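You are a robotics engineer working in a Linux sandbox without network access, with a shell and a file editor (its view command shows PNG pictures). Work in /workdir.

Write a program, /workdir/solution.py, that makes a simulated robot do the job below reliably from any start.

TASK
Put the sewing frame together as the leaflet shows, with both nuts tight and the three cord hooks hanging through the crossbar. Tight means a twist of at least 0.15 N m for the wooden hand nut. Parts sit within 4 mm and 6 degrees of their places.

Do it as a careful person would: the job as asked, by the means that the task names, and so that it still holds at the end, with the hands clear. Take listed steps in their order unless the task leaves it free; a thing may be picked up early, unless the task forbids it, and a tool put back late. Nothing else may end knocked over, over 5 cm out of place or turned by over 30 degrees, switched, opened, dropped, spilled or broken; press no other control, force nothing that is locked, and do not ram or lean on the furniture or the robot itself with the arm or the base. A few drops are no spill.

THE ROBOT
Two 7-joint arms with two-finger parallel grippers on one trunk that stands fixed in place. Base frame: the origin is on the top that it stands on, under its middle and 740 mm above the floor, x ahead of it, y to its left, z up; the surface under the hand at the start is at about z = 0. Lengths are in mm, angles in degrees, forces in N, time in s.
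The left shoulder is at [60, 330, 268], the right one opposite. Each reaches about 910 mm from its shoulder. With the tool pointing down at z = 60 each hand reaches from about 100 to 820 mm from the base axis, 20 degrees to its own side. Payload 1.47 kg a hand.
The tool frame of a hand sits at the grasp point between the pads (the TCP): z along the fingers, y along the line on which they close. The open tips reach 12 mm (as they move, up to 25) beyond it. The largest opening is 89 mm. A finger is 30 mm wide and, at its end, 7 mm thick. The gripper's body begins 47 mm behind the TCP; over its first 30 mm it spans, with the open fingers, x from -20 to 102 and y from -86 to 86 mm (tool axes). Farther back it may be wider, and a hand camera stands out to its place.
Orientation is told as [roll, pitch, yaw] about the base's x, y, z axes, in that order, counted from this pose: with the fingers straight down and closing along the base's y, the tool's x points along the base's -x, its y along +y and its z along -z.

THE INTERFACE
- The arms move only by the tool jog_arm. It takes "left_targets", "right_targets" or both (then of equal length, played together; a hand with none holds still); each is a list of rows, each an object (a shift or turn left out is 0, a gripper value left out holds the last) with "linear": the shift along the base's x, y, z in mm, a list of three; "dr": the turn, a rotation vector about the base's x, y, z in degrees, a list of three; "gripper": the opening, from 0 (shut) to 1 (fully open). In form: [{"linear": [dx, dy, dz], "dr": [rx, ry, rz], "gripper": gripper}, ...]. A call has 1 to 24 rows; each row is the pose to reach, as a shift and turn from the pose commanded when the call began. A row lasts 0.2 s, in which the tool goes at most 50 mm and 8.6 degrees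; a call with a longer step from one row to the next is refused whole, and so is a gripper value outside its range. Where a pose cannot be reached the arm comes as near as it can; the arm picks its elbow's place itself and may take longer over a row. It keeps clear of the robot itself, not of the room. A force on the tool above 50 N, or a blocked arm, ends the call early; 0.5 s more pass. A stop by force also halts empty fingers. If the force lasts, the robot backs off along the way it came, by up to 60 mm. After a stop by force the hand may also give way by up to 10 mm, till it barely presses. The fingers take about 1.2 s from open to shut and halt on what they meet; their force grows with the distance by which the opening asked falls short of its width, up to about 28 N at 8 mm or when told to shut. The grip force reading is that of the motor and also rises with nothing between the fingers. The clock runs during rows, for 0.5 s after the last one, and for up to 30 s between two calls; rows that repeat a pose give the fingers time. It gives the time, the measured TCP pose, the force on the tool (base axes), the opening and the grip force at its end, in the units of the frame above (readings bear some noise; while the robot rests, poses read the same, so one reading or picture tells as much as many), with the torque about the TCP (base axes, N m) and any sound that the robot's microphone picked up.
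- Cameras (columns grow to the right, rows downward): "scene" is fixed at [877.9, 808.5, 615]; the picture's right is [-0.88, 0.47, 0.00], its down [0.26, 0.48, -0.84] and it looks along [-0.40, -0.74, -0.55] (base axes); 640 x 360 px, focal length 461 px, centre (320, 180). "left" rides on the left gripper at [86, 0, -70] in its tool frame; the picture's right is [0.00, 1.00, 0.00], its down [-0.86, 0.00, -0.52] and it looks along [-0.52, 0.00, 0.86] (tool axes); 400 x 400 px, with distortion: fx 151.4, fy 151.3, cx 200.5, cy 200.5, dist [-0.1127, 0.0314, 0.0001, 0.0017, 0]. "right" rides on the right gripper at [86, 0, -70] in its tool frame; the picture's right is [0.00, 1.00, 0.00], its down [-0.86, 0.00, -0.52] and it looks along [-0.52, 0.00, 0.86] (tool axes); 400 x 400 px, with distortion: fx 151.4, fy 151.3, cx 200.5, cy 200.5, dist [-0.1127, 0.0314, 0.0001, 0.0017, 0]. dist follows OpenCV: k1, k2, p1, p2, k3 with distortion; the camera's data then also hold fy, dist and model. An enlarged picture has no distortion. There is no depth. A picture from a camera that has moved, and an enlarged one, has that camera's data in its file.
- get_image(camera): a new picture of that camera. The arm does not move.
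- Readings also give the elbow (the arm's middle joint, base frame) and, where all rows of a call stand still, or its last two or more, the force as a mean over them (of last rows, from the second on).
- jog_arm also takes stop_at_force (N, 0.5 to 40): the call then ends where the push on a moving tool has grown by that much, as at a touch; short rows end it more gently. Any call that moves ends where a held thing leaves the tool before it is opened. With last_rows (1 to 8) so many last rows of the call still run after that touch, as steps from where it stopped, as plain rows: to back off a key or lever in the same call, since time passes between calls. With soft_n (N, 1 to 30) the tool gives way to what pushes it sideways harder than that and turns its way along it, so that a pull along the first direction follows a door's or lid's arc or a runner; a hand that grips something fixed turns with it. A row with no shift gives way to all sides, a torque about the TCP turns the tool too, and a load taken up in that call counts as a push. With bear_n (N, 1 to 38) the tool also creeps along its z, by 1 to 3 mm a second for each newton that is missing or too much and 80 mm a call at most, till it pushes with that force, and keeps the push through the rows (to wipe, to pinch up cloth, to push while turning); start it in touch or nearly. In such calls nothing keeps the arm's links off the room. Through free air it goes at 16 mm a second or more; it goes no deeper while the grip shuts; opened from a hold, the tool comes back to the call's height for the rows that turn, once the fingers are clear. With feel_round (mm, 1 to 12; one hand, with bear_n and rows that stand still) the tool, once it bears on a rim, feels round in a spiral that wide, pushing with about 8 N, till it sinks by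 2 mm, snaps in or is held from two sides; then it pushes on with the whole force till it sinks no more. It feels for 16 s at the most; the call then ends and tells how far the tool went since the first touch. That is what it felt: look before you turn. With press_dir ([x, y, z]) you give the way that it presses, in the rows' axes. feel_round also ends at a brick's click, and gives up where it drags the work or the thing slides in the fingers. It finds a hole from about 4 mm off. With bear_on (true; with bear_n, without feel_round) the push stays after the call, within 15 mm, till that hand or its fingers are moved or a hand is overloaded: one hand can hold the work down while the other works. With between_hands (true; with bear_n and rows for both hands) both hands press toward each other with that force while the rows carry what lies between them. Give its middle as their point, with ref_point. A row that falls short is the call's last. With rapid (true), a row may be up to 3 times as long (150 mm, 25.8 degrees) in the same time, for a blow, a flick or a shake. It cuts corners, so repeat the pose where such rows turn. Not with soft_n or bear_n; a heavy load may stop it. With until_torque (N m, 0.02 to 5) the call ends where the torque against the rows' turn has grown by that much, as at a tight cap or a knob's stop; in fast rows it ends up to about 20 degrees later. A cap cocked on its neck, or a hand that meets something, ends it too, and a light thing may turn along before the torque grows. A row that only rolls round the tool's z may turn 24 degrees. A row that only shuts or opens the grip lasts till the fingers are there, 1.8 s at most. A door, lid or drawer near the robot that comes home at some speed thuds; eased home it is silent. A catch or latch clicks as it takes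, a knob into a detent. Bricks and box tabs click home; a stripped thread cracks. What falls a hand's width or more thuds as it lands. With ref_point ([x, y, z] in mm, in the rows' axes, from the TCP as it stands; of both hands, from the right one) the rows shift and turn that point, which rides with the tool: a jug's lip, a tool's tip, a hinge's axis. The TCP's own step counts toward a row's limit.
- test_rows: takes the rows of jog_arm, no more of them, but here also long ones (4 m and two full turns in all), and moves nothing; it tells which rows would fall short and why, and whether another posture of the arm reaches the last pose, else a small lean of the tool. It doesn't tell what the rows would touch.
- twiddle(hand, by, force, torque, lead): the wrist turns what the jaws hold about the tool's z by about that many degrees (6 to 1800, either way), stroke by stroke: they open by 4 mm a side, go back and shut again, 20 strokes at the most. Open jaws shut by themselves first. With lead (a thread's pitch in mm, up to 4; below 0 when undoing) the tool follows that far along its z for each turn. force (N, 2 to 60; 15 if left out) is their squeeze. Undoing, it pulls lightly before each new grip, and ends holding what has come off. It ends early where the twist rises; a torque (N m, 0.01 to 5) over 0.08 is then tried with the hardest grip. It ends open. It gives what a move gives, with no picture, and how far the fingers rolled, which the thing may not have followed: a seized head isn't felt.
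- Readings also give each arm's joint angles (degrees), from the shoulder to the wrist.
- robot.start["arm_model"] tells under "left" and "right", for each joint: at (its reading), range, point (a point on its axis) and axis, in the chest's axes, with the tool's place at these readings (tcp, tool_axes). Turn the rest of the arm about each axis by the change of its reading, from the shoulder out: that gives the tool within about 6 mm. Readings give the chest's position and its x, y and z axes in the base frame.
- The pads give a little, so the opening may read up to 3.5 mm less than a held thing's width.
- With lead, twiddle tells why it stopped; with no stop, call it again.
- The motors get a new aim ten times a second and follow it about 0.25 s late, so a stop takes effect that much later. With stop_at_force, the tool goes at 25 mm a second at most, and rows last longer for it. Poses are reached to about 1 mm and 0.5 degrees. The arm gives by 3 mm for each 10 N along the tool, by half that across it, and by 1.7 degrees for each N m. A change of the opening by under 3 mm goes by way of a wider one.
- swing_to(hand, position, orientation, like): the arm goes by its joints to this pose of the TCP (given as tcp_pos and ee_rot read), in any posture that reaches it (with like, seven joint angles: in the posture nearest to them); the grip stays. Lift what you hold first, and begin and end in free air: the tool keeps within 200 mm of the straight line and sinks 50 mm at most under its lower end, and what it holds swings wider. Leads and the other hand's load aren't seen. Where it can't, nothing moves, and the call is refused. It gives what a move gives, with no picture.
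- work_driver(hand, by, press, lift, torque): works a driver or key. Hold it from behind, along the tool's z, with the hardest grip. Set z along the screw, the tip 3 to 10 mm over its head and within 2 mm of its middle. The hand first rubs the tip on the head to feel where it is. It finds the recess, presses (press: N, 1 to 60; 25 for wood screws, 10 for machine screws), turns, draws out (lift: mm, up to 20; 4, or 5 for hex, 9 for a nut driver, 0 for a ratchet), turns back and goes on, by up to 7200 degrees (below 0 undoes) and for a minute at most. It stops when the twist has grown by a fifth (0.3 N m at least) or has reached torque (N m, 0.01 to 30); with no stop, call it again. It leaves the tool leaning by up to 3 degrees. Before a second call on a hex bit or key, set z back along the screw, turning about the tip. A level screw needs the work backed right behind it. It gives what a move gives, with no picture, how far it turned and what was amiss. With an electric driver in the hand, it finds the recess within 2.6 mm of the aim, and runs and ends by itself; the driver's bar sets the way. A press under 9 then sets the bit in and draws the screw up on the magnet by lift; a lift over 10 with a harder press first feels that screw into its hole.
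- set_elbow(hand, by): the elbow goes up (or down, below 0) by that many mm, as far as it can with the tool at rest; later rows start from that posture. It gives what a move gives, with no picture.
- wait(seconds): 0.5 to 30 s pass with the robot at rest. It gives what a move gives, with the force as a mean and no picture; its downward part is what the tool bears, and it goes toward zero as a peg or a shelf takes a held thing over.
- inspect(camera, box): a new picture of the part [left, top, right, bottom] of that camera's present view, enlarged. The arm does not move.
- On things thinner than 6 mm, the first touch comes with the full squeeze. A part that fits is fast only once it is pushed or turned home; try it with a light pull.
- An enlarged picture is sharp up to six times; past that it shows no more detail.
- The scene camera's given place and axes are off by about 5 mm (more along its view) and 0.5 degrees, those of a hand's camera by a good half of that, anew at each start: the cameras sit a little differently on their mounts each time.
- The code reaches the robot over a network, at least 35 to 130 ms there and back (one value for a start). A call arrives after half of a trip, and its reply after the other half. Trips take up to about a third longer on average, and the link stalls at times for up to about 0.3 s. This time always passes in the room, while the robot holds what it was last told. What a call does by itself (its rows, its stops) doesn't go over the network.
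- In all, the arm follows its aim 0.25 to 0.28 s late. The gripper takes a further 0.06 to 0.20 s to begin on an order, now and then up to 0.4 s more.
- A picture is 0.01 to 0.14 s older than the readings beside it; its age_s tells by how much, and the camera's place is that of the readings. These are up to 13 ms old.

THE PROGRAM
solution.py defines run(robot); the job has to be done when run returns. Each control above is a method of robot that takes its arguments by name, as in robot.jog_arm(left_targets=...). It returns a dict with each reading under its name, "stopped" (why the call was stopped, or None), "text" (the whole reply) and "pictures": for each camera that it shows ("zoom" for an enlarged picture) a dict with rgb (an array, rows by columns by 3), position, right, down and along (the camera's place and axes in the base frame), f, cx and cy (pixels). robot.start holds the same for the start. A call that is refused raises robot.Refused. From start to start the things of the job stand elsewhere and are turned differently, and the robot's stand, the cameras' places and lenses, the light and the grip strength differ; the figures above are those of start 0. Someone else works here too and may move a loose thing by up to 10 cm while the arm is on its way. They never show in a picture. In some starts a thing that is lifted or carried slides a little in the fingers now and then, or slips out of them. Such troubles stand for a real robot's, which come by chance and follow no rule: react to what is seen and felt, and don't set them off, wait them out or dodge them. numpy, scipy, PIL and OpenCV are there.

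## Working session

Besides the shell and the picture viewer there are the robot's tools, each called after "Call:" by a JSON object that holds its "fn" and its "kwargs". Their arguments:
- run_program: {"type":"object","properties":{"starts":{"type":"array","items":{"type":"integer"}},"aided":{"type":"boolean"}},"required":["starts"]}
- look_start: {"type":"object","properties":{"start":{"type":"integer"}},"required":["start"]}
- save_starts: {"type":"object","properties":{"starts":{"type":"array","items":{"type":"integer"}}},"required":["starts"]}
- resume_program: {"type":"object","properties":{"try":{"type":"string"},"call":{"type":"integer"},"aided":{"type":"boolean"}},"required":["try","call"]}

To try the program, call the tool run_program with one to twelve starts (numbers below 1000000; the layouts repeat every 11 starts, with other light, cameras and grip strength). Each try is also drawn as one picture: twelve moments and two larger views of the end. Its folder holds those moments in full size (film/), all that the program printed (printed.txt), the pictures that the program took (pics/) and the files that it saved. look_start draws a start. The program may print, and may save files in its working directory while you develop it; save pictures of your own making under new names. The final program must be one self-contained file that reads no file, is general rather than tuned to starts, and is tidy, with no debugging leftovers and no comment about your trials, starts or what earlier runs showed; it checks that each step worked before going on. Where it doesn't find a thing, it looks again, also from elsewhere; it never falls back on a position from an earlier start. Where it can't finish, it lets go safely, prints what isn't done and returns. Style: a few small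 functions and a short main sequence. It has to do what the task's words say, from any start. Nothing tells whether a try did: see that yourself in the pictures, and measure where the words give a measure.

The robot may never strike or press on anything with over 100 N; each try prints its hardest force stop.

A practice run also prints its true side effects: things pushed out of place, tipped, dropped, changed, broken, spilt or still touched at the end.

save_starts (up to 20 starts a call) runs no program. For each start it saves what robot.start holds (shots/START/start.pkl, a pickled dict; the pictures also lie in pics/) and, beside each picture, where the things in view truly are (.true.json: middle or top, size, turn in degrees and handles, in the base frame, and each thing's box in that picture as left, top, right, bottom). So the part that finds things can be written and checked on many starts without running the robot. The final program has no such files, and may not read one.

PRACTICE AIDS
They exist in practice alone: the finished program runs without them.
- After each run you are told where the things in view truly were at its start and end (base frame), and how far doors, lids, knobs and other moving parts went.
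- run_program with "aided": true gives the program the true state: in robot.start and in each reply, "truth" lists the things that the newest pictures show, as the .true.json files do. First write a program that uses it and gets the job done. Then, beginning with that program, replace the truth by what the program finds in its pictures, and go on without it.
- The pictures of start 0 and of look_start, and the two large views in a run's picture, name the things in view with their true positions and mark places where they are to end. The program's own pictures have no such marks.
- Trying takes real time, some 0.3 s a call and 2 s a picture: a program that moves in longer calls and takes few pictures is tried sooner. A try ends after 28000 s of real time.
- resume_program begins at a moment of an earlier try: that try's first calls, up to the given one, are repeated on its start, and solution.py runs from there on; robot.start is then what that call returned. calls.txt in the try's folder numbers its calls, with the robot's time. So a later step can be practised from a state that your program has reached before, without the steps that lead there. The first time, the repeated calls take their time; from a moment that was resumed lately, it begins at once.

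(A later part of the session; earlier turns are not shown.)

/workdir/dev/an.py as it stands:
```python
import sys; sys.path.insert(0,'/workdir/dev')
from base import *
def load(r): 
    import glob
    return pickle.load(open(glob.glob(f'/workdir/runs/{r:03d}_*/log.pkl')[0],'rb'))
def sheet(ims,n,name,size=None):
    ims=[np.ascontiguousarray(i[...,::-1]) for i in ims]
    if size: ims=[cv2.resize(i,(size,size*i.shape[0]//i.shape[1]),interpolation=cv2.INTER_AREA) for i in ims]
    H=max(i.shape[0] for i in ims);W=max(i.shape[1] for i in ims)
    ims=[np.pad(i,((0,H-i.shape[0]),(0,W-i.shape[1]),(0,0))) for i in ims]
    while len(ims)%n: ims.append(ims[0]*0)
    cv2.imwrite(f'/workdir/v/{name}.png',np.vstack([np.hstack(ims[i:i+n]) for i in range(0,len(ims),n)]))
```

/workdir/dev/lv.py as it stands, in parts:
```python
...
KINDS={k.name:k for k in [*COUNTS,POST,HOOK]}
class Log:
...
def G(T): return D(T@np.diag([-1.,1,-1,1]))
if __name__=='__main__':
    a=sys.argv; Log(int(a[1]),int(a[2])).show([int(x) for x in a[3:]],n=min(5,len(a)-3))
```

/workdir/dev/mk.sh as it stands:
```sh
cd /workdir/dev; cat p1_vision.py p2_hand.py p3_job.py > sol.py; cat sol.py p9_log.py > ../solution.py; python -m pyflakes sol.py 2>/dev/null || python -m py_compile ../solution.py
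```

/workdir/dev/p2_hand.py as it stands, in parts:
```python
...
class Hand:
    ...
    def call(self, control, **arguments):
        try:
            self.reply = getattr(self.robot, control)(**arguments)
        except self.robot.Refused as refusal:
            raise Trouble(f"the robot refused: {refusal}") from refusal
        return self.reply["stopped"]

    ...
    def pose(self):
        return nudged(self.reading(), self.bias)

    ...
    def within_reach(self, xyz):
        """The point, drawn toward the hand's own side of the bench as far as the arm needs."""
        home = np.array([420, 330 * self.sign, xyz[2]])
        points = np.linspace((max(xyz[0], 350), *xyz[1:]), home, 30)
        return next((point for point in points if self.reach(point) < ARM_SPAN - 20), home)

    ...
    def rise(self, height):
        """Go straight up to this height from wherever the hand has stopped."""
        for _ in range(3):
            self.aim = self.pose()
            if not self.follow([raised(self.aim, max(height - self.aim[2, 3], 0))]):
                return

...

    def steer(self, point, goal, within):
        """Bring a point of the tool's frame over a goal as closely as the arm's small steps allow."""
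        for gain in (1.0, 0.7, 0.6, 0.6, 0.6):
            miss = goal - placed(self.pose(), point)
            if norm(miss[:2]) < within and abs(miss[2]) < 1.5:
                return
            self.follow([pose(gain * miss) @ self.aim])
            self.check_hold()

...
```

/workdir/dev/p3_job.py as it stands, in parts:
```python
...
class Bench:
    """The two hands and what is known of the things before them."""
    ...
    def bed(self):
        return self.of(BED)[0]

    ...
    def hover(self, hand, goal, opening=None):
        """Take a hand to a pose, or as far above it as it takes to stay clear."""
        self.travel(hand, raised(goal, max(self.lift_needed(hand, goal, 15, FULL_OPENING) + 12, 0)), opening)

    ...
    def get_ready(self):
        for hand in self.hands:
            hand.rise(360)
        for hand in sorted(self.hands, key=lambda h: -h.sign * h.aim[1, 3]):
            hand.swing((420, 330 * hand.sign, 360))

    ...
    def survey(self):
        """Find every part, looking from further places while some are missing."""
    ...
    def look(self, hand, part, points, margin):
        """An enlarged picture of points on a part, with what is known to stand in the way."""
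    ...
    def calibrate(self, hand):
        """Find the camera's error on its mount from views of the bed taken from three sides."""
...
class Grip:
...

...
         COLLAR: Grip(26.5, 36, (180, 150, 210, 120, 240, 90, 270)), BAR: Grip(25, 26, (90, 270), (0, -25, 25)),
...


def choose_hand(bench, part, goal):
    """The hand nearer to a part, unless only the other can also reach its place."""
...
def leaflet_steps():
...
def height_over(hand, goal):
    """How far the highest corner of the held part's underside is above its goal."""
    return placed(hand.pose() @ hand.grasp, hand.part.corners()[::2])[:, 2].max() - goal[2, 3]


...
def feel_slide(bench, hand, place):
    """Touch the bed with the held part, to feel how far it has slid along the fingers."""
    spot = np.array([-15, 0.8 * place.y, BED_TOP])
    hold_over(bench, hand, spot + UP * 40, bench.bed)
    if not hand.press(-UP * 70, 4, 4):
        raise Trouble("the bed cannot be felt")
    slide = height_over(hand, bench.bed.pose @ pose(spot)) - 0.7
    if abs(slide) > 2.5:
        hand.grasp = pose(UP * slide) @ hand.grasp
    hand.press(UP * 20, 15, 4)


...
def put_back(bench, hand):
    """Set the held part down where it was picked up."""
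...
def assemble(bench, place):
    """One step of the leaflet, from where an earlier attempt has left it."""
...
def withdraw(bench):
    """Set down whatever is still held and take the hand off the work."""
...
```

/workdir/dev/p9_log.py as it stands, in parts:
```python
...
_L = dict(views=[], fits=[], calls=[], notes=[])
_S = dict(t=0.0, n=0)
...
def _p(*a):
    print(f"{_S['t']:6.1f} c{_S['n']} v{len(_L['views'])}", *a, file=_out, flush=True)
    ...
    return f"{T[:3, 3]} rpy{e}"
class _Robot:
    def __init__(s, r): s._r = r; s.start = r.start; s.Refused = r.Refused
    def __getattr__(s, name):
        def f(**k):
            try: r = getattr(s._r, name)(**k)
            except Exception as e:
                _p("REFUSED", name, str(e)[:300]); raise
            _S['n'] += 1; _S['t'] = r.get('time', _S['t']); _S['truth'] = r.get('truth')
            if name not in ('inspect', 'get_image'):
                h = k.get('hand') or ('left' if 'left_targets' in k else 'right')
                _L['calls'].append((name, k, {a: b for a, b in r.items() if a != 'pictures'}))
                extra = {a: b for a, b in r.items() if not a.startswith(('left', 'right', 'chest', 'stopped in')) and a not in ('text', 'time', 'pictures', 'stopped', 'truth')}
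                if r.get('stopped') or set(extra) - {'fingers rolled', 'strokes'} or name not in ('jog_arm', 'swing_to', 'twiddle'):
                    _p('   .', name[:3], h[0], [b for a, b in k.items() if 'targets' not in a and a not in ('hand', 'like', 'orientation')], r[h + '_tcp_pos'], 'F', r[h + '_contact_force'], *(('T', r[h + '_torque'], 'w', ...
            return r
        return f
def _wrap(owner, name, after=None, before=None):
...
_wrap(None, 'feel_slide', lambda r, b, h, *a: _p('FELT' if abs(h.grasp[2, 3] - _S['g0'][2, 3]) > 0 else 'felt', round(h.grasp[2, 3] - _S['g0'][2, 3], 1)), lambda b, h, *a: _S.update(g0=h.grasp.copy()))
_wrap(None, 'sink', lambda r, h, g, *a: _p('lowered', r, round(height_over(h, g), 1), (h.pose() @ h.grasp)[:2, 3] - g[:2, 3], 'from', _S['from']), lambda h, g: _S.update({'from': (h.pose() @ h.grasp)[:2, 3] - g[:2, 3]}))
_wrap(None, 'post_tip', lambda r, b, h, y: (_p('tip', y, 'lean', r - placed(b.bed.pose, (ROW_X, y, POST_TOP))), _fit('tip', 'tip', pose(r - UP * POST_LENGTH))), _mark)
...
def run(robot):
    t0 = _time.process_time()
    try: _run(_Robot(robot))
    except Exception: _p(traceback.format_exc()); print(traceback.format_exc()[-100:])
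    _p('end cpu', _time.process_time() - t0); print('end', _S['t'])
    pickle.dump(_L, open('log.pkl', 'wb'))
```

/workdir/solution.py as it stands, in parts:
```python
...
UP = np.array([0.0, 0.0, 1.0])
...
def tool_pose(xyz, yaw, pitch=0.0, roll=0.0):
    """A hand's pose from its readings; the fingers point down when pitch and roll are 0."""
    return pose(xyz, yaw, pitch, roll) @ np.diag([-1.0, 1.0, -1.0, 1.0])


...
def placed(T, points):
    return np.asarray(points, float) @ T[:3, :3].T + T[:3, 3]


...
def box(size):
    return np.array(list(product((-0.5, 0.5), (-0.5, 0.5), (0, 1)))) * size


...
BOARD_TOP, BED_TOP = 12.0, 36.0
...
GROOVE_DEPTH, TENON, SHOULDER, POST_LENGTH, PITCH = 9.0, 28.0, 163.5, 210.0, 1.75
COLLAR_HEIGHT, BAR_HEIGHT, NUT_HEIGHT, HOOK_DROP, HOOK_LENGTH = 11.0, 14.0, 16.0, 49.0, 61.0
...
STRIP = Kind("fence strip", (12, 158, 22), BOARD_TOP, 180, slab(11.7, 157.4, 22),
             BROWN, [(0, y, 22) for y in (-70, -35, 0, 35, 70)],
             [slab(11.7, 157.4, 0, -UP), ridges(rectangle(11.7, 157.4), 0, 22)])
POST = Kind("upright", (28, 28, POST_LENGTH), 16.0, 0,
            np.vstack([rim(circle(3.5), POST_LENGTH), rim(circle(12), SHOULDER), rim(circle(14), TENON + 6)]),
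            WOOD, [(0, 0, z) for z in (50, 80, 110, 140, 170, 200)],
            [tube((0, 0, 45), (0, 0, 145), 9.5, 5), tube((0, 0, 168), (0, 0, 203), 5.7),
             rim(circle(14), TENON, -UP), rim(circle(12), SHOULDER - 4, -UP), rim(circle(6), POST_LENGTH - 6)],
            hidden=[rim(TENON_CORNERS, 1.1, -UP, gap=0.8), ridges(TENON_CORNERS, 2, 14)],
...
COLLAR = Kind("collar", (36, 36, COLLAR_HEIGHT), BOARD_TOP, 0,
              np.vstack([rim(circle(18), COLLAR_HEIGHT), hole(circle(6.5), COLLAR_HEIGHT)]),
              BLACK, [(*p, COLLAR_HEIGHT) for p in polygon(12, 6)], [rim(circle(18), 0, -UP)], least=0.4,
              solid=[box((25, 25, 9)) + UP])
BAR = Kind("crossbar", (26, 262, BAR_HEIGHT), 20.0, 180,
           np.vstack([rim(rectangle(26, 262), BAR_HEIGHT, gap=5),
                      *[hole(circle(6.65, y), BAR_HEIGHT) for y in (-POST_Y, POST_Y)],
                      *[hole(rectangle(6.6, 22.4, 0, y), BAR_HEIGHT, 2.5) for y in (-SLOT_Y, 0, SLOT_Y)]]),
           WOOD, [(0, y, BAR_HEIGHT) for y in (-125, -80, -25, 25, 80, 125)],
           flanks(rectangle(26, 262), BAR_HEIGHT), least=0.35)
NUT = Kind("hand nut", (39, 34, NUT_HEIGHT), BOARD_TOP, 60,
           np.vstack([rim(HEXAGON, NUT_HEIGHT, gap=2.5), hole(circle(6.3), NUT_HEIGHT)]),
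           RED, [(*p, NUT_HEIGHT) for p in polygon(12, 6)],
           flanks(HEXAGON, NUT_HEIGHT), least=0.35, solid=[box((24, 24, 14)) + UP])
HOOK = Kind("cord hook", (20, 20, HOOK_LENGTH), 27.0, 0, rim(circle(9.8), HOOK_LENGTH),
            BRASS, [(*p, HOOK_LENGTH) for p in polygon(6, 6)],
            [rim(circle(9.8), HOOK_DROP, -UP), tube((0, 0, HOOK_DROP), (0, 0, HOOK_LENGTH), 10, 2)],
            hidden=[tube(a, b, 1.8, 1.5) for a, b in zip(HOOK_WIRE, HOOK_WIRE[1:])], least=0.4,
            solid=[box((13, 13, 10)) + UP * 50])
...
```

```bash
cd /workdir/dev
python - <<'EOF'
s = open('p3_job.py').read()
def rep(a, b):
    global s
    assert s.count(a) == 1, (s.count(a), a)
    s = s.replace(a, b)
rep('''GRIPS = {STRIP: Grip(36, 12, (90, 270), (0, -25, 25, -48, 48)), POST: Grip(190, 12, (191, 169, 214, 146), sunk=TENON),
         COLLAR: Grip(26.5, 36, (180, 150, 210, 120, 240, 90, 270)), BAR: Grip(25, 26, (90, 270), (0, -25, 25)),
         NUT: Grip(28, 34, (0, 60, 120, 180, 240, 300)), HOOK: Grip(76, 20, (101, 259), sunk=HOOK_DROP)}''',
'''GRIPS = {STRIP: Grip(36, 12, (90, 270), (0, -25, 25, -48, 48)),
         POST: Grip(190, 12, (195, 165, 225, 135), sunk=TENON),
         COLLAR: Grip(26.5, 36, (180, 150, 210, 120, 240, 90, 270)),
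         BAR: Grip(25, 26, (90, 270), (0, -25, 25)),
         NUT: Grip(28, 34, (0, 60, 120, 180, 240, 300)),
         HOOK: Grip(76, 20, (101, 259), sunk=HOOK_DROP)}''')
rep('''    slide = height_over(hand, bench.bed.pose @ pose(spot)) - 0.7
''','''    hand.bear(3)
    slide = height_over(hand, bench.bed.pose @ pose(spot)) - 0.0
''')
open('p3_job.py','w').write(s)
s = open('p2_hand.py').read()
rep('''    def steer(self''','''    def bear(self, force):
        """Settle on what the hand has met, pushing along the fingers with this force."""
        self.call("jog_arm", **{f"{self.side}_targets": [{}] * 6}, bear_n=force)
        self.aim = self.pose()

    def steer(self''')
open('p2_hand.py','w').write(s)
s = open('p9_log.py').read()
rep("_wrap(None, 'sink'", """def _low(h): return round(height_over(h, pose(UP * (BOARD_TOP + BED_TOP))), 1)
_wrap(Hand, 'bear', lambda r, h, f: _p('bear', _S['low'], '->', _low(h), h['contact_force']), lambda h, f: _S.update(low=_low(h)))
_wrap(None, 'sink'""")
rep('''            try: r = getattr(s._r, name)(**k)
''','''            try: r = _inject(s._r, name, k) or getattr(s._r, name)(**k)
''')
rep("class _Robot:", '''_DROPS = []
def _inject(robot, name, k):
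    hand = _S['bench'].active if 'bench' in _S else None
    if not (name == 'jog_arm' and hand and hand.part and _DROPS and hand.part.kind.name == _DROPS[0]): return None
    key = hand.side + '_targets'; rows = [dict(r) for r in k.get(key, [])]
    far = [i for i, r in enumerate(rows) if norm(r.get('linear', [0, 0])[:2]) > 10]
    if 'stop_at_force' in k or not far or norm(rows[-1]['linear'][:2]) < 50: return None
    at = int(_S['rng'].integers(max(far[0] - 1, 0), len(rows) - 1))
    for r in rows[at:]: r['gripper'] = (hand['width'] + 12) / 89
    _DROPS.pop(0)
    robot.jog_arm(**{key: rows[:at + 3]})
    r = robot.jog_arm(**{key: [{'gripper': 0.0}]}); r['stopped'] = 'INJECTED: left the tool'
    return r
class _Robot:''')
rep("    t0 = _time.process_time()\n", "    t0 = _time.process_time(); _S['rng'] = np.random.default_rng(int(robot.start['pictures']['scene']['rgb'].sum()))\n")
open('p9_log.py','w').write(s)
EOF
cat > p8_lab.py <<'EOF'

def _lab(robot):
    bench, places = Bench(robot), leaflet_steps()
    bench.get_ready(); bench.survey()
    for hand in bench.hands[::-1]: bench.calibrate(hand)
    keep = [[], [1], [1], [0, 1, 2]][int(_S['rng'].integers(4))]
    _L['drops'] = []
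    for i, place in enumerate(places[:10]):
        if i not in keep: _DROPS[:] = [place.kind.name]
        before = [p for p in bench.parts if p.lost]
        try:
            assemble(bench, place)
            continue
        except Trouble as t:
            pass
        hand = bench.active
        try:
            hand.rise(hand.aim[2, 3] + 30)
            if hand.part: put_back(bench, hand)
            lost = [p for p in bench.parts if p.lost and p not in before]
            if _DROPS or not lost: continue
            part = lost[0]; last = part.pose
            known = [(p.kind.name, p.pose, p.seated) for p in bench.parts if not p.lost]
            centre = np.r_[last[:2, 3], BOARD_TOP]
            bench.hover(hand, tool_pose(hand.within_reach(centre + UP * 270), 180))
            v0 = len(_L['views'])
            bench.look(hand, part, placed(pose(centre), box((300, 300, 0))), 40)
            tr = robot.get_image(camera=hand.side)['truth']
            others = [placed(p.pose, UP * p.kind.size[2] / 2) for p in bench.parts if p is not part and p.kind is part.kind]
            tr = [x for x in tr if x['name'].endswith(part.kind.name) and all(norm(np.array(x['centre']) - o) > 8 for o in others)]
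            t = min(tr, key=lambda x: norm(np.array(x['centre'])[:2] - last[:2, 3])) if tr else None
            _p('DROPPED', part.kind.name, last[:3, 3], t and (t['centre'], t['yaw'], t.get('tilt'), t.get('size')))
            rec = dict(kind=part.kind.name, last=last, truth=t, known=known, v0=v0, near=[])
            _L['drops'].append(rec)
            if t:
                c = np.array(t['centre']) + _S['rng'].normal(0, 4, 3); r = max(part.kind.size) / 2
                part.pose = pose(np.array(t['centre']) - UP * part.kind.size[2] / 2)
                for yaw in (110, 180, 250):
                    bench.hover(hand, tool_pose(hand.within_reach(c + UP * (130 if c[2] < 80 else 170)), yaw))
                    rec['near'].append(len(_L['views']))
                    bench.look(hand, part, c + box((1.6 * r, 1.6 * r, 0)), 25)
            part.seated = True
        except Trouble: pass
    withdraw(bench)
_run = _lab
EOF
sh mk.sh; cat p8_lab.py >> ../solution.py; python -m py_compile ../solution.py
```

```text
(no output)
```

Call:
{"fn": "run_program", "kwargs": {"starts": [0,1,2,3,4,5,6,7,8,9,10,11], "aided": true}}

```text
start 0: the program ran to its end; ended at 434 s after 265 calls; force stops 0; side effects: none; picture: runs/017_start0/film.png
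truly, at the start (base frame, mm): upright middle [388.0, -158.0, 121.0], turned 90.0 degrees; upright middle [388.0, -78.0, 121.0], turned 90.0 degrees; collar middle [513.0, -158.0, 18.0], turned 90.0 degrees; collar middle [513.0, -78.0, 18.0], turned 90.0 degrees; crossbar middle [538.0, 127.0, 27.0], turned 90.0 degrees; cord hook middle [353.0, 327.0, 57.0], turned 90.0 degrees; cord hook middle [353.0, 372.0, 57.0], turned 90.0 degrees; cord hook middle [353.0, 417.0, 57.0], turned 90.0 degrees; fence strip middle [538.0, 372.0, 23.0], turned 90.0 degrees; wooden hand nut middle [453.0, 332.0, 20.0], turned 90.0 degrees; wooden hand nut middle [453.0, 412.0, 20.0], turned 90.0 degrees; frame bed middle [398.0, 127.0, 30.0], turned 90.0 degrees; green work board middle [448.0, 127.0, 38.0], turned 90.0 degrees; leaflet middle [180.0, 4.0, 133.0], turned 90.0 degrees
truly, at the end (base frame, mm): upright middle [388.0, -157.0, 121.0], turned 90.0 degrees; upright middle [380.0, 211.0, 60.0], turned -2.0 degrees; collar middle [452.0, -29.0, 18.0], turned 90.0 degrees; collar middle [499.0, -17.0, 18.0], turned 91.0 degrees; crossbar middle [481.0, 131.0, 19.0], turned 88.0 degrees; cord hook middle [517.0, 131.0, 25.0], turned 86.0 degrees; cord hook middle [353.0, 372.0, 57.0], turned 90.0 degrees; cord hook middle [353.0, 417.0, 57.0], turned 90.0 degrees; fence strip middle [421.0, 248.0, 54.0], turned 78.0 degrees; wooden hand nut middle [496.0, 300.0, 20.0], turned -115.0 degrees; wooden hand nut middle [456.0, 408.0, 20.0], turned 86.0 degrees; frame bed middle [398.0, 127.0, 30.0], turned 90.0 degrees; green work board middle [448.0, 127.0, 38.0], turned 90.0 degrees
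end 433.8

start 1: the program ran to its end; ended at 438 s after 265 calls; force stops 0; side effects: none; picture: runs/017_start1/film.png
truly, at the start (base frame, mm): upright middle [388.0, -358.0, 121.0], turned 90.0 degrees; upright middle [388.0, -278.0, 121.0], turned 90.0 degrees; collar middle [513.0, -358.0, 18.0], turned 90.0 degrees; collar middle [513.0, -278.0, 18.0], turned 90.0 degrees; crossbar middle [538.0, -73.0, 27.0], turned 90.0 degrees; cord hook middle [353.0, 127.0, 57.0], turned 90.0 degrees; cord hook middle [353.0, 172.0, 57.0], turned 90.0 degrees; cord hook middle [353.0, 217.0, 57.0], turned 90.0 degrees; fence strip middle [538.0, 172.0, 23.0], turned 90.0 degrees; wooden hand nut middle [453.0, 132.0, 20.0], turned 90.0 degrees; wooden hand nut middle [453.0, 212.0, 20.0], turned 90.0 degrees; frame bed middle [398.0, -73.0, 30.0], turned 90.0 degrees; green work board middle [448.0, -73.0, 38.0], turned 90.0 degrees; leaflet middle [171.0, 26.0, 133.0], turned 90.0 degrees
truly, at the end (base frame, mm): upright middle [381.0, -178.0, 58.0], turned 6.0 degrees; upright middle [389.0, 133.0, 44.0], turned -97.0 degrees; collar middle [489.0, -307.0, 18.0], turned 90.0 degrees; collar middle [503.0, -87.0, 18.0], turned 98.0 degrees; crossbar middle [447.0, -75.0, 55.0], turned 89.0 degrees; cord hook middle [493.0, -60.0, 19.0], turned 87.0 degrees; cord hook middle [496.0, 20.0, 26.0], turned 88.0 degrees; cord hook middle [353.0, 217.0, 57.0], turned 90.0 degrees; fence strip middle [490.0, 64.0, 18.0], turned 86.0 degrees; wooden hand nut middle [413.0, -62.0, 56.0], turned -76.0 degrees; wooden hand nut middle [454.0, 212.0, 20.0], turned 85.0 degrees; blue paste cloth middle [267.0, 570.0, 27.0]; rag tray middle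 [163.0, 582.0, 7.0], turned 90.0 degrees
end 437.9

start 2: the program ran to its end; ended at 449 s after 267 calls; force stops 0; side effects: none; picture: runs/017_start2/film.png
truly, at the start (base frame, mm): upright middle [388.0, -258.0, 121.0], turned 90.0 degrees; upright middle [388.0, -178.0, 121.0], turned 90.0 degrees; collar middle [513.0, -258.0, 18.0], turned 90.0 degrees; collar middle [513.0, -178.0, 18.0], turned 90.0 degrees; crossbar middle [538.0, 27.0, 27.0], turned 90.0 degrees; cord hook middle [353.0, 227.0, 57.0], turned 90.0 degrees; cord hook middle [353.0, 272.0, 57.0], turned 90.0 degrees; cord hook middle [353.0, 317.0, 57.0], turned 90.0 degrees; fence strip middle [538.0, 272.0, 23.0], turned 90.0 degrees; wooden hand nut middle [453.0, 232.0, 20.0], turned 90.0 degrees; wooden hand nut middle [453.0, 312.0, 20.0], turned 90.0 degrees; frame bed middle [398.0, 27.0, 30.0], turned 90.0 degrees; leaflet middle [171.0, 10.0, 133.0], turned 87.0 degrees; green work board middle [448.0, 27.0, 38.0], turned 90.0 degrees
truly, at the end (base frame, mm): upright middle [346.0, -77.0, 58.0], turned -171.0 degrees; upright middle [433.0, 139.0, 125.0], turned 90.0 degrees; collar middle [467.0, -165.0, 18.0], turned 90.0 degrees; collar middle [433.0, 140.0, 189.0], turned 67.0 degrees; crossbar middle [495.0, 34.0, 19.0], turned 85.0 degrees; cord hook middle [508.0, 11.0, 28.0], turned 137.0 degrees; cord hook middle [496.0, 370.0, 14.0], turned -121.0 degrees; cord hook middle [353.0, 317.0, 57.0], turned 90.0 degrees; fence strip middle [537.0, 271.0, 23.0], turned 90.0 degrees; wooden hand nut middle [435.0, 86.0, 56.0], turned -50.0 degrees; wooden hand nut middle [311.0, 261.0, 29.0], turned -43.0 degrees; blue paste cloth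 middle [267.0, 670.0, 27.0]
end 448.8

start 3: the program ran to its end; ended at 509 s after 297 calls; force stops 0; side effects: none; picture: runs/017_start3/film.png
truly, at the start (base frame, mm): upright middle [388.0, -258.0, 121.0], turned 90.0 degrees; upright middle [388.0, -178.0, 121.0], turned 90.0 degrees; collar middle [513.0, -258.0, 18.0], turned 90.0 degrees; collar middle [513.0, -178.0, 18.0], turned 90.0 degrees; crossbar middle [538.0, 27.0, 27.0], turned 90.0 degrees; cord hook middle [353.0, 227.0, 57.0], turned 90.0 degrees; cord hook middle [353.0, 272.0, 57.0], turned 90.0 degrees; cord hook middle [353.0, 317.0, 57.0], turned 90.0 degrees; fence strip middle [538.0, 272.0, 23.0], turned 90.0 degrees; wooden hand nut middle [453.0, 232.0, 20.0], turned 90.0 degrees; wooden hand nut middle [453.0, 312.0, 20.0], turned 90.0 degrees; frame bed middle [398.0, 27.0, 30.0], turned 90.0 degrees; leaflet middle [175.0, 22.0, 133.0], turned 90.0 degrees; green work board middle [448.0, 27.0, 38.0], turned 90.0 degrees
truly, at the end (base frame, mm): upright middle [389.0, -266.0, 121.0], turned 90.0 degrees; upright middle [384.0, -223.0, 131.0], turned 90.0 degrees; collar middle [480.0, -175.0, 18.0], turned 92.0 degrees; collar middle [494.0, -15.0, 18.0], turned 89.0 degrees; crossbar middle [492.0, 32.0, 28.0], turned 91.0 degrees; cord hook middle [407.0, 169.0, 38.0], turned 99.0 degrees; cord hook middle [513.0, 89.0, 31.0], turned 101.0 degrees; cord hook middle [353.0, 317.0, 57.0], turned 90.0 degrees; fence strip middle [417.0, 72.0, 59.0], turned 88.0 degrees; wooden hand nut middle [445.0, 220.0, 20.0], turned -94.0 degrees; wooden hand nut middle [514.0, 163.0, 28.0], turned -42.0 degrees; blue paste cloth middle [268.0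, 670.0, 27.0]
end 509.1

start 4: the program ran to its end; ended at 476 s after 280 calls; force stops 0; side effects: none; picture: runs/017_start4/film.png
truly, at the start (base frame, mm): upright middle [388.0, -258.0, 121.0], turned 90.0 degrees; upright middle [388.0, -178.0, 121.0], turned 90.0 degrees; collar middle [513.0, -258.0, 18.0], turned 90.0 degrees; collar middle [513.0, -178.0, 18.0], turned 90.0 degrees; crossbar middle [538.0, 27.0, 27.0], turned 90.0 degrees; cord hook middle [353.0, 227.0, 57.0], turned 90.0 degrees; cord hook middle [353.0, 272.0, 57.0], turned 90.0 degrees; cord hook middle [353.0, 317.0, 57.0], turned 90.0 degrees; fence strip middle [538.0, 272.0, 23.0], turned 90.0 degrees; wooden hand nut middle [453.0, 232.0, 20.0], turned 90.0 degrees; wooden hand nut middle [453.0, 312.0, 20.0], turned 90.0 degrees; frame bed middle [398.0, 27.0, 30.0], turned 90.0 degrees; leaflet middle [173.0, 7.0, 133.0], turned 91.0 degrees; green work board middle [448.0, 27.0, 38.0], turned 90.0 degrees
truly, at the end (base frame, mm): upright middle [388.0, -258.0, 121.0], turned 90.0 degrees; upright middle [380.0, -180.0, 98.0], turned 90.0 degrees; collar middle [515.0, -259.0, 18.0], turned 90.0 degrees; collar middle [450.0, 78.0, 54.0], turned 61.0 degrees; crossbar middle [453.0, 25.0, 64.0], turned 90.0 degrees; cord hook middle [520.0, -4.0, 19.0], turned 94.0 degrees; cord hook middle [352.0, 270.0, 57.0], turned 22.0 degrees; cord hook middle [353.0, 317.0, 57.0], turned 90.0 degrees; fence strip middle [424.0, 93.0, 59.0], turned 89.0 degrees; wooden hand nut middle [384.0, -40.0, 56.0], turned 167.0 degrees; wooden hand nut middle [445.0, 198.0, 20.0], turned 95.0 degrees; blue paste cloth middle [267.0, 670.0, 27.0]
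end 475.6

start 5: the program ran to its end; ended at 589 s after 366 calls; force stops 0; side effects: none; picture: runs/017_start5/film.png
truly, at the start (base frame, mm): upright middle [388.0, -358.0, 121.0], turned 90.0 degrees; upright middle [388.0, -278.0, 121.0], turned 90.0 degrees; collar middle [513.0, -358.0, 18.0], turned 90.0 degrees; collar middle [513.0, -278.0, 18.0], turned 90.0 degrees; crossbar middle [538.0, -73.0, 27.0], turned 90.0 degrees; cord hook middle [353.0, 127.0, 57.0], turned 90.0 degrees; cord hook middle [353.0, 172.0, 57.0], turned 90.0 degrees; cord hook middle [353.0, 217.0, 57.0], turned 90.0 degrees; fence strip middle [538.0, 172.0, 23.0], turned 90.0 degrees; wooden hand nut middle [453.0, 132.0, 20.0], turned 90.0 degrees; wooden hand nut middle [453.0, 212.0, 20.0], turned 90.0 degrees; leaflet middle [185.0, 45.0, 133.0], turned 90.0 degrees; frame bed middle [398.0, -73.0, 30.0], turned 90.0 degrees; green work board middle [448.0, -73.0, 38.0], turned 90.0 degrees
truly, at the end (base frame, mm): upright middle [388.0, -358.0, 121.0], turned 90.0 degrees; upright middle [510.0, -280.0, 36.0], turned 88.0 degrees; collar middle [513.0, -358.0, 18.0], turned 90.0 degrees; collar middle [513.0, -278.0, 18.0], turned 90.0 degrees; crossbar middle [422.0, -77.0, 55.0], turned 94.0 degrees; cord hook middle [472.0, 111.0, 19.0], turned 173.0 degrees; cord hook middle [554.0, 22.0, 19.0], turned 34.0 degrees; cord hook middle [353.0, 217.0, 57.0], turned 90.0 degrees; fence strip middle [511.0, 42.0, 18.0], turned 82.0 degrees; wooden hand nut middle [444.0, -84.0, 66.0], turned 79.0 degrees; wooden hand nut middle [373.0, 212.0, 29.0], turned -16.0 degrees; blue paste cloth middle [267.0, 570.0, 27.0]; rag tray middle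 [163.0, 582.0, 7.0], turned 90.0 degrees
end 588.5

start 6: the program ran to its end; ended at 557 s after 337 calls; force stops 0; side effects: sewing hook0 on the floor; picture: runs/017_start6/film.png
truly, at the start (base frame, mm): upright middle [388.0, -258.0, 121.0], turned 90.0 degrees; upright middle [388.0, -178.0, 121.0], turned 90.0 degrees; collar middle [513.0, -258.0, 18.0], turned 90.0 degrees; collar middle [513.0, -178.0, 18.0], turned 90.0 degrees; crossbar middle [538.0, 27.0, 27.0], turned 90.0 degrees; cord hook middle [353.0, 227.0, 57.0], turned 90.0 degrees; cord hook middle [353.0, 272.0, 57.0], turned 90.0 degrees; cord hook middle [353.0, 317.0, 57.0], turned 90.0 degrees; fence strip middle [538.0, 272.0, 23.0], turned 90.0 degrees; wooden hand nut middle [453.0, 232.0, 20.0], turned 90.0 degrees; wooden hand nut middle [453.0, 312.0, 20.0], turned 90.0 degrees; frame bed middle [398.0, 27.0, 30.0], turned 90.0 degrees; green work board middle [448.0, 27.0, 38.0], turned 90.0 degrees; leaflet middle [168.0, 15.0, 133.0], turned 93.0 degrees
truly, at the end (base frame, mm): upright middle [388.0, -258.0, 121.0], turned 90.0 degrees; upright middle [462.0, -197.0, 40.0], turned -116.0 degrees; collar middle [507.0, -264.0, 18.0], turned 74.0 degrees; collar middle [495.0, -120.0, 18.0], turned 90.0 degrees; crossbar middle [514.0, 22.0, 28.0], turned 85.0 degrees; cord hook middle [967.0, -340.0, -733.0], turned 117.0 degrees; cord hook middle [413.0, 218.0, 19.0], turned 78.0 degrees; cord hook middle [353.0, 317.0, 57.0], turned 90.0 degrees; fence strip middle [431.0, 155.0, 54.0], turned 68.0 degrees; wooden hand nut middle [444.0, 33.0, 56.0], turned 120.0 degrees; wooden hand nut middle [452.0, 314.0, 20.0], turned 91.0 degrees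; blue paste cloth middle [268.0, 670.0, 27.0]
end 556.9

start 7: the program ran to its end; ended at 447 s after 268 calls; force stops 0; side effects: none; picture: runs/017_start7/film.png
truly, at the start (base frame, mm): upright middle [388.0, -358.0, 121.0], turned 90.0 degrees; upright middle [388.0, -278.0, 121.0], turned 90.0 degrees; collar middle [513.0, -358.0, 18.0], turned 90.0 degrees; collar middle [513.0, -278.0, 18.0], turned 90.0 degrees; crossbar middle [538.0, -73.0, 27.0], turned 90.0 degrees; cord hook middle [353.0, 127.0, 57.0], turned 90.0 degrees; cord hook middle [353.0, 172.0, 57.0], turned 90.0 degrees; cord hook middle [353.0, 217.0, 57.0], turned 90.0 degrees; fence strip middle [538.0, 172.0, 23.0], turned 90.0 degrees; wooden hand nut middle [453.0, 132.0, 20.0], turned 90.0 degrees; wooden hand nut middle [453.0, 212.0, 20.0], turned 90.0 degrees; leaflet middle [161.0, 40.0, 133.0], turned 89.0 degrees; frame bed middle [398.0, -73.0, 30.0], turned 90.0 degrees; green work board middle [448.0, -73.0, 38.0], turned 90.0 degrees
truly, at the end (base frame, mm): upright middle [385.0, -147.0, 59.0], turned 178.0 degrees; upright middle [433.0, 39.0, 125.0], turned 90.0 degrees; collar middle [473.0, -277.0, 18.0], turned 90.0 degrees; collar middle [492.0, -198.0, 18.0], turned 89.0 degrees; crossbar middle [486.0, -73.0, 25.0], turned 86.0 degrees; cord hook middle [507.0, -100.0, 32.0], turned 80.0 degrees; cord hook middle [525.0, -69.0, 28.0], turned 80.0 degrees; cord hook middle [353.0, 217.0, 57.0], turned 90.0 degrees; fence strip middle [509.0, 146.0, 18.0], turned 89.0 degrees; wooden hand nut middle [427.0, -142.0, 56.0], turned 79.0 degrees; wooden hand nut middle [448.0, 151.0, 20.0], turned 84.0 degrees; blue paste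 cloth middle [268.0, 570.0, 27.0]; rag tray middle [163.0, 582.0, 7.0], turned 90.0 degrees
end 447.3

start 8: the program ran to its end; ended at 446 s after 258 calls; force stops 0; side effects: none; picture: runs/017_start8/film.png
truly, at the start (base frame, mm): upright middle [388.0, -358.0, 121.0], turned 90.0 degrees; upright middle [388.0, -278.0, 121.0], turned 90.0 degrees; collar middle [513.0, -358.0, 18.0], turned 90.0 degrees; collar middle [513.0, -278.0, 18.0], turned 90.0 degrees; crossbar middle [538.0, -73.0, 27.0], turned 90.0 degrees; cord hook middle [353.0, 127.0, 57.0], turned 90.0 degrees; cord hook middle [353.0, 172.0, 57.0], turned 90.0 degrees; cord hook middle [353.0, 217.0, 57.0], turned 90.0 degrees; fence strip middle [538.0, 172.0, 23.0], turned 90.0 degrees; wooden hand nut middle [453.0, 132.0, 20.0], turned 90.0 degrees; wooden hand nut middle [453.0, 212.0, 20.0], turned 90.0 degrees; frame bed middle [398.0, -73.0, 30.0], turned 90.0 degrees; green work board middle [448.0, -73.0, 38.0], turned 90.0 degrees; leaflet middle [159.0, -23.0, 133.0], turned 90.0 degrees
truly, at the end (base frame, mm): upright middle [387.0, -358.0, 121.0], turned 90.0 degrees; upright middle [434.0, 37.0, 125.0], turned 90.0 degrees; collar middle [471.0, -271.0, 18.0], turned 90.0 degrees; collar middle [530.0, 31.0, 18.0], turned 35.0 degrees; crossbar middle [463.0, -70.0, 174.0], turned 104.0 degrees; cord hook middle [337.0, -219.0, 38.0], turned 98.0 degrees; cord hook middle [384.0, 110.0, 19.0], turned 48.0 degrees; cord hook middle [353.0, 217.0, 57.0], turned 90.0 degrees; fence strip middle [510.0, 172.0, 18.0], turned 91.0 degrees; wooden hand nut middle [543.0, 56.0, 27.0], turned -105.0 degrees; wooden hand nut middle [434.0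, 105.0, 20.0], turned 17.0 degrees; blue paste cloth middle [267.0, 570.0, 27.0]; rag tray middle [163.0, 582.0, 7.0], turned 90.0 degrees
end 446.1

start 9: the program ran to its end; ended at 458 s after 274 calls; force stops 0; side effects: none; picture: runs/017_start9/film.png
truly, at the start (base frame, mm): upright middle [388.0, -258.0, 121.0], turned 90.0 degrees; upright middle [388.0, -178.0, 121.0], turned 90.0 degrees; collar middle [513.0, -258.0, 18.0], turned 90.0 degrees; collar middle [513.0, -178.0, 18.0], turned 90.0 degrees; crossbar middle [538.0, 27.0, 27.0], turned 90.0 degrees; cord hook middle [353.0, 227.0, 57.0], turned 90.0 degrees; cord hook middle [353.0, 272.0, 57.0], turned 90.0 degrees; cord hook middle [353.0, 317.0, 57.0], turned 90.0 degrees; fence strip middle [538.0, 272.0, 23.0], turned 90.0 degrees; wooden hand nut middle [453.0, 232.0, 20.0], turned 90.0 degrees; wooden hand nut middle [453.0, 312.0, 20.0], turned 90.0 degrees; frame bed middle [398.0, 27.0, 30.0], turned 90.0 degrees; green work board middle [448.0, 27.0, 38.0], turned 90.0 degrees; leaflet middle [181.0, 45.0, 133.0], turned 90.0 degrees
truly, at the end (base frame, mm): upright middle [286.0, -62.0, 14.0], turned 179.0 degrees; upright middle [442.0, 18.0, 60.0], turned 11.0 degrees; collar middle [495.0, -227.0, 18.0], turned 90.0 degrees; collar middle [487.0, -86.0, 18.0], turned 93.0 degrees; crossbar middle [388.0, 29.0, 55.0], turned 92.0 degrees; cord hook middle [517.0, 12.0, 19.0], turned 160.0 degrees; cord hook middle [390.0, 260.0, 19.0], turned 179.0 degrees; cord hook middle [353.0, 317.0, 57.0], turned 90.0 degrees; fence strip middle [581.0, 259.0, 18.0], turned 90.0 degrees; wooden hand nut middle [294.0, -31.0, 28.0], turned 132.0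 degrees; wooden hand nut middle [386.0, 188.0, 29.0], turned 141.0 degrees; blue paste cloth middle [268.0, 670.0, 27.0]
end 458.4

start 10: the program ran to its end; ended at 620 s after 388 calls; force stops 0; side effects: sewing hook0 on the floor; picture: runs/017_start10/film.png
truly, at the start (base frame, mm): upright middle [388.0, -158.0, 121.0], turned 90.0 degrees; upright middle [388.0, -78.0, 121.0], turned 90.0 degrees; collar middle [513.0, -158.0, 18.0], turned 90.0 degrees; collar middle [513.0, -78.0, 18.0], turned 90.0 degrees; crossbar middle [538.0, 127.0, 27.0], turned 90.0 degrees; cord hook middle [353.0, 327.0, 57.0], turned 90.0 degrees; cord hook middle [353.0, 372.0, 57.0], turned 90.0 degrees; cord hook middle [353.0, 417.0, 57.0], turned 90.0 degrees; fence strip middle [538.0, 372.0, 23.0], turned 90.0 degrees; wooden hand nut middle [453.0, 332.0, 20.0], turned 90.0 degrees; wooden hand nut middle [453.0, 412.0, 20.0], turned 90.0 degrees; frame bed middle [398.0, 127.0, 30.0], turned 90.0 degrees; green work board middle [448.0, 127.0, 38.0], turned 90.0 degrees; leaflet middle [174.0, 23.0, 133.0], turned 91.0 degrees
truly, at the end (base frame, mm): upright middle [388.0, -158.0, 121.0], turned 90.0 degrees; upright middle [575.0, -118.0, 22.0], turned -104.0 degrees; collar middle [413.0, 3.0, 54.0], turned 149.0 degrees; collar middle [442.0, -76.0, 18.0], turned 101.0 degrees; crossbar middle [379.0, 132.0, 55.0], turned 66.0 degrees; cord hook middle [622.0, -20.0, -733.0], turned -48.0 degrees; cord hook middle [351.0, 372.0, 57.0], turned 85.0 degrees; cord hook middle [353.0, 417.0, 57.0], turned 90.0 degrees; fence strip middle [532.0, 365.0, 23.0], turned 89.0 degrees; wooden hand nut middle [443.0, 108.0, 56.0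], turned -93.0 degrees; wooden hand nut middle [445.0, 335.0, 20.0], turned 83.0 degrees; frame bed middle [398.0, 127.0, 30.0], turned 90.0 degrees; green work board middle [448.0, 127.0, 38.0], turned 90.0 degrees
end 619.7

start 11: the program ran to its end; ended at 492 s after 283 calls; force stops 0; side effects: none; picture: runs/017_start11/film.png
truly, at the start (base frame, mm): upright middle [388.0, -158.0, 121.0], turned 90.0 degrees; upright middle [388.0, -78.0, 121.0], turned 90.0 degrees; collar middle [513.0, -158.0, 18.0], turned 90.0 degrees; collar middle [513.0, -78.0, 18.0], turned 90.0 degrees; crossbar middle [538.0, 127.0, 27.0], turned 90.0 degrees; cord hook middle [353.0, 327.0, 57.0], turned 90.0 degrees; cord hook middle [353.0, 372.0, 57.0], turned 90.0 degrees; cord hook middle [353.0, 417.0, 57.0], turned 90.0 degrees; fence strip middle [538.0, 372.0, 23.0], turned 90.0 degrees; wooden hand nut middle [453.0, 332.0, 20.0], turned 90.0 degrees; wooden hand nut middle [453.0, 412.0, 20.0], turned 90.0 degrees; frame bed middle [398.0, 127.0, 30.0], turned 90.0 degrees; green work board middle [448.0, 127.0, 38.0], turned 90.0 degrees; leaflet middle [180.0, 4.0, 133.0], turned 90.0 degrees
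truly, at the end (base frame, mm): upright middle [388.0, -158.0, 121.0], turned 90.0 degrees; upright middle [386.0, 47.0, 59.0], turned 5.0 degrees; collar middle [450.0, -66.0, 18.0], turned -91.0 degrees; collar middle [511.0, -77.0, 18.0], turned 90.0 degrees; crossbar middle [451.0, 127.0, 55.0], turned 90.0 degrees; cord hook middle [528.0, 80.0, 19.0], turned 82.0 degrees; cord hook middle [257.0, 292.0, 31.0], turned -180.0 degrees; cord hook middle [353.0, 417.0, 57.0], turned 90.0 degrees; fence strip middle [416.0, 256.0, 54.0], turned 85.0 degrees; wooden hand nut middle [575.0, 383.0, 29.0], turned 101.0 degrees; wooden hand nut middle [432.0, 256.0, 70.0], turned 94.0 degrees; frame bed middle [398.0, 127.0, 30.0], turned 90.0 degrees; green work board middle [448.0, 127.0, 38.0], turned 90.0 degrees
end 492.2
```

```bash
cd /workdir/dev; cat > drops.py <<'EOF'
from lv import *
DROPS=[]
for s in range(12):
    L=Log(17,s)
    for d in L.L['drops']: d['L']=L; d['s']=s; DROPS.append(d)
DROPS.sort(key=lambda d:list(KINDS).index(d['kind']))
if __name__=='__main__':
    k=None
    for i,d in enumerate(DROPS):
        if d['kind']!=k: k=d['kind']; print('\n'+k)
        t=d['truth']
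        print(f"{i}:s{d['s']} h{d['last'][2,3]:.0f} "+(f"d{norm(np.array(t['centre'][:2])-d['last'][:2,3]):.0f} z{t['centre'][2]:.0f} t{t.get('tilt')}" if t else 'none'),end=' | ')
EOF
python drops.py; echo; grep -h " bear " ../runs/017*/trace.txt | sed 's/  */ /g' | cut -d' ' -f5- | tr '\n' ';'; grep -h -E "lowered|Traceback|Error" ../runs/017*/trace.txt | sed 's/  */ /g' | cut -d' ' -f5-7 | tr '\n' ';'
```

```text
crossbar
0:s0 h249 d50 z19 t0 | 1:s1 h245 d12 z55 t0 | 2:s2 h245 d61 z19 t0 | 3:s3 h250 d59 z28 t4 | 4:s4 h246 d18 z64 t4 | 5:s5 h246 d12 z55 t0 | 6:s6 h245 d80 z28 t179 | 7:s7 h265 d35 z25 t3 | 8:s8 h246 d2 z180 t9 | 9:s9 h248 d46 z55 t180 | 10:s10 h246 d55 z55 t0 | 11:s11 h245 d18 z55 t0 | 
fence strip
12:s0 h85 d65 z59 t0 | 13:s1 h84 d78 z18 t90 | 14:s2 h85 d47 z23 t0 | 15:s3 h87 d58 z59 t0 | 16:s4 h88 d51 z59 t0 | 17:s5 h88 d55 z59 t0 | 18:s6 h85 d46 z59 t0 | 19:s7 h85 d67 z18 t90 | 20:s8 h85 d41 z18 t90 | 21:s9 h85 d87 z18 t90 | 22:s10 h86 d60 z23 t0 | 23:s11 h85 d43 z54 t90 | 
collar
24:s0 h122 d53 z18 t0 | 25:s0 h273 d45 z18 t0 | 26:s1 h239 d76 z18 t180 | 27:s1 h214 d39 z18 t0 | 28:s2 h274 d5 z229 t34 | 29:s2 h254 d40 z18 t0 | 30:s3 h200 d54 z18 t180 | 31:s3 h256 d52 z18 t0 | 32:s4 h274 d40 z54 t0 | 33:s4 h174 d48 z18 t0 | 34:s6 h122 d53 z18 t0 | 35:s6 h178 d47 z18 t0 | 36:s7 h182 d58 z18 t0 | 37:s7 h255 d53 z18 t0 | 38:s8 h275 d83 z30 t54 | 39:s8 h255 d46 z18 t0 | 40:s9 h160 d47 z18 t180 | 41:s9 h195 d38 z18 t0 | 42:s10 h169 d47 z18 t0 | 43:s10 h275 d10 z54 t0 | 44:s11 h84 d47 z18 t0 | 45:s11 h275 d84 z18 t180 | 
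hand nut
46:s0 h131 d103 z20 t180 | 47:s0 h196 d46 z20 t0 | 48:s1 h278 d101 z56 t180 | 49:s1 h194 d51 z20 t0 | 50:s2 h240 d74 z56 t180 | 51:s2 h275 d174 z29 t90 | 52:s3 h134 d100 z20 t180 | 53:s3 h272 d61 z20 t180 | 54:s4 h275 d66 z56 t0 | 55:s4 h274 d34 z20 t0 | 56:s5 h255 d53 z66 t38 | 57:s5 h274 d182 z29 t90 | 58:s6 h235 d49 z56 t0 | 59:s6 h215 d76 z20 t0 | 60:s7 h275 d43 z56 t180 | 61:s7 h265 d37 z20 t0 | 62:s8 h265 d109 z27 t152 | 63:s8 h274 d67 z20 t180 | 64:s9 h275 d148 z28 t30 | 65:s9 h276 d68 z29 t90 | 66:s10 h235 d21 z56 t180 | 67:s10 h256 d50 z20 t0 | 68:s11 h136 d216 z29 t90 | 69:s11 h275 d17 z70 t5 | 
upright
70:s0 h85 d44 z61 t91 | 71:s0 h85 d49 z121 t0 | 72:s1 h93 d117 z44 t105 | 73:s1 h85 d60 z58 t88 | 74:s2 h84 d61 z58 t88 | 75:s3 h84 d119 z131 t27 | 76:s4 h87 d119 z98 t38 | 77:s7 h88 d39 z59 t89 | 78:s8 h85 d48 z121 t0 | 79:s9 h82 d47 z61 t91 | 80:s9 h92 d102 z14 t92 | 81:s11 h85 d54 z59 t89 | 
cord hook
82:s1 h238 d44 z19 t81 | 83:s1 h212 d48 z26 t99 | 84:s2 h239 d38 z28 t101 | 85:s2 h245 d194 z14 t97 | 86:s3 h160 d45 z38 t34 | 87:s3 h239 d51 z31 t108 | 88:s4 h236 d29 z19 t81 | 89:s4 h122 d46 z57 t0 | 90:s5 h162 d108 z19 t81 | 91:s5 h225 d98 z19 t82 | 92:s6 h240 d566 z-733 t81 | 93:s6 h149 d31 z19 t81 | 94:s7 h238 d22 z32 t110 | 95:s7 h239 d30 z28 t103 | 96:s8 h226 d191 z38 t35 | 97:s8 h238 d215 z19 t81 | 98:s9 h239 d38 z19 t81 | 99:s9 h148 d70 z19 t81 | 100:s10 h239 d158 z-733 t81 | 101:s10 h121 d48 z57 t0 | 102:s11 h239 d34 z19 t81 | 103:s11 h135 d134 z31 t180 | 
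bear -0.0 -> -0.0 [0.1, 0.5, 2.8];bear 0.8 -> 0.6 [0.5, 0.4, 2.7];bear -0.2 -> -0.2 [-1.1, 0.2, 2.6];bear 0.1 -> 0.1 [-0.3, 0.8, 2.2];bear 0.4 -> 0.5 [-0.4, 0.8, 2.0];bear -0.3 -> -0.3 [0.3, 0.1, 1.9];bear 0.3 -> 0.2 [0.1, -0.3, 3.0];bear 0.0 -> -0.1 [-1.1, 0.1, 2.7];lowered False 27.7;lowered False 27.4;lowered False 27.4;lowered False 27.3;lowered False 26.9;lowered False 27.1;lowered False 25.0;lowered False 24.9;lowered False 24.9;lowered False 25.0;lowered False 24.9;lowered False 25.2;lowered True 0.7;lowered True 0.1;lowered True -2.1;lowered False 22.8;lowered False 22.9;lowered False 22.5;lowered False 28.0;lowered False 28.1;lowered False 27.6;lowered False 25.7;lowered False 25.4;lowered False 25.6;lowered False 25.4;lowered False 25.4;lowered False 25.3;lowered False 27.9;lowered False 27.4;lowered False 27.2;lowered False 27.4;lowered False 27.3;lowered False 27.3;lowered False 24.8;lowered False 24.3;lowered False 23.4;lowered True -3.2;lowered True 2.1;lowered True 0.1;
```

```bash
cd /workdir/runs; for s in 2 3 4 5 6 7 8 10; do echo "## $s"; awk '/==== upright 112/{p=1} /==== collar/{p=0} p' 017_start$s/trace.txt | grep -E "grasp|lowered|FELT|TROUBLE|PUTB" | sed 's/  */ /g' | cut -d' ' -f5- | cut -c1-120 | awk '/lowered/{printf "%s %s; ", $2, $3; next} {print}' | head -8; done
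```

```text
## 2
grasp upright 0.66 moved [-0.3 0.2 0. 0.4 0.4 0. ] w 11.7 yaw -0.1 TRUE-est [1.5 0.8 0. ] yaw 0.0 tilt 0
True 0.1; TROUBLE the upright slipped out of the fingers
## 3
TROUBLE the upright slipped out of the fingers
TROUBLE the upright is nowhere to be seen
## 4
grasp upright 0.66 moved [-0.4 -0.1 0. 0. 0. 0. ] w 11.5 yaw -0.1 TRUE-est [-0.9 -0.9 0.1] yaw 0.0 tilt 0
TROUBLE the upright does not go into its place
PUTBACK
True -2.1; TROUBLE the upright slipped out of the fingers
## 5
grasp upright 0.61 moved [-0.1 0.1 0. 0. 0.5 0. ] w 11.8 yaw -0.2 TRUE-est [ 0.7 1.2 -0.6] yaw 0.0 tilt 0
False 22.8; False 22.9; False 22.5; False 28.0; False 28.1; False 27.6; TROUBLE the upright does not go into its place
PUTBACK
False 25.7; False 25.4; False 25.6; False 25.4; False 25.4; False 25.3; TROUBLE the upright is nowhere to be seen
## 6
grasp upright 0.64 moved [ 0.4 0.1 -0. -0. 0.6 -0. ] w 11.7 yaw 0.1 TRUE-est [ 1.1 -0.1 0.5] yaw 0.0 tilt 0
False 27.9; False 27.4; False 27.2; False 27.4; False 27.3; False 27.3; TROUBLE the upright does not go into its place
PUTBACK
False 24.8; False 24.3; False 23.4; True -3.2; TROUBLE the upright is nowhere to be seen
## 7
grasp upright 0.63 moved [-0.7 0.2 -0. -0.3 -0. -0. ] w 11.5 yaw -0.1 TRUE-est [-0.1 -0.5 0.2] yaw 0.0 tilt 0
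True 2.1; TROUBLE the upright slipped out of the fingers
## 8
grasp upright 0.59 moved [-0. 0.5 -0. 0.1 0.5 0. ] w 11.6 yaw -0.2 TRUE-est [1.7 0.8 0. ] yaw 0.0 tilt 0
True 0.1; TROUBLE the upright slipped out of the fingers
## 10
grasp upright 0.64 moved [-1.2 -0.5 0. -0.1 -0.2 0. ] w 11.6 yaw 0.3 TRUE-est [-0.3 -0.2 0.4] yaw 0.0 tilt 0
False 27.7; False 27.4; False 27.4; False 27.3; False 26.9; False 27.1; TROUBLE the upright does not go into its place
PUTBACK
False 25.0; False 24.9; False 24.9; False 25.0; False 24.9; False 25.2; TROUBLE the upright is nowhere to be seen
```

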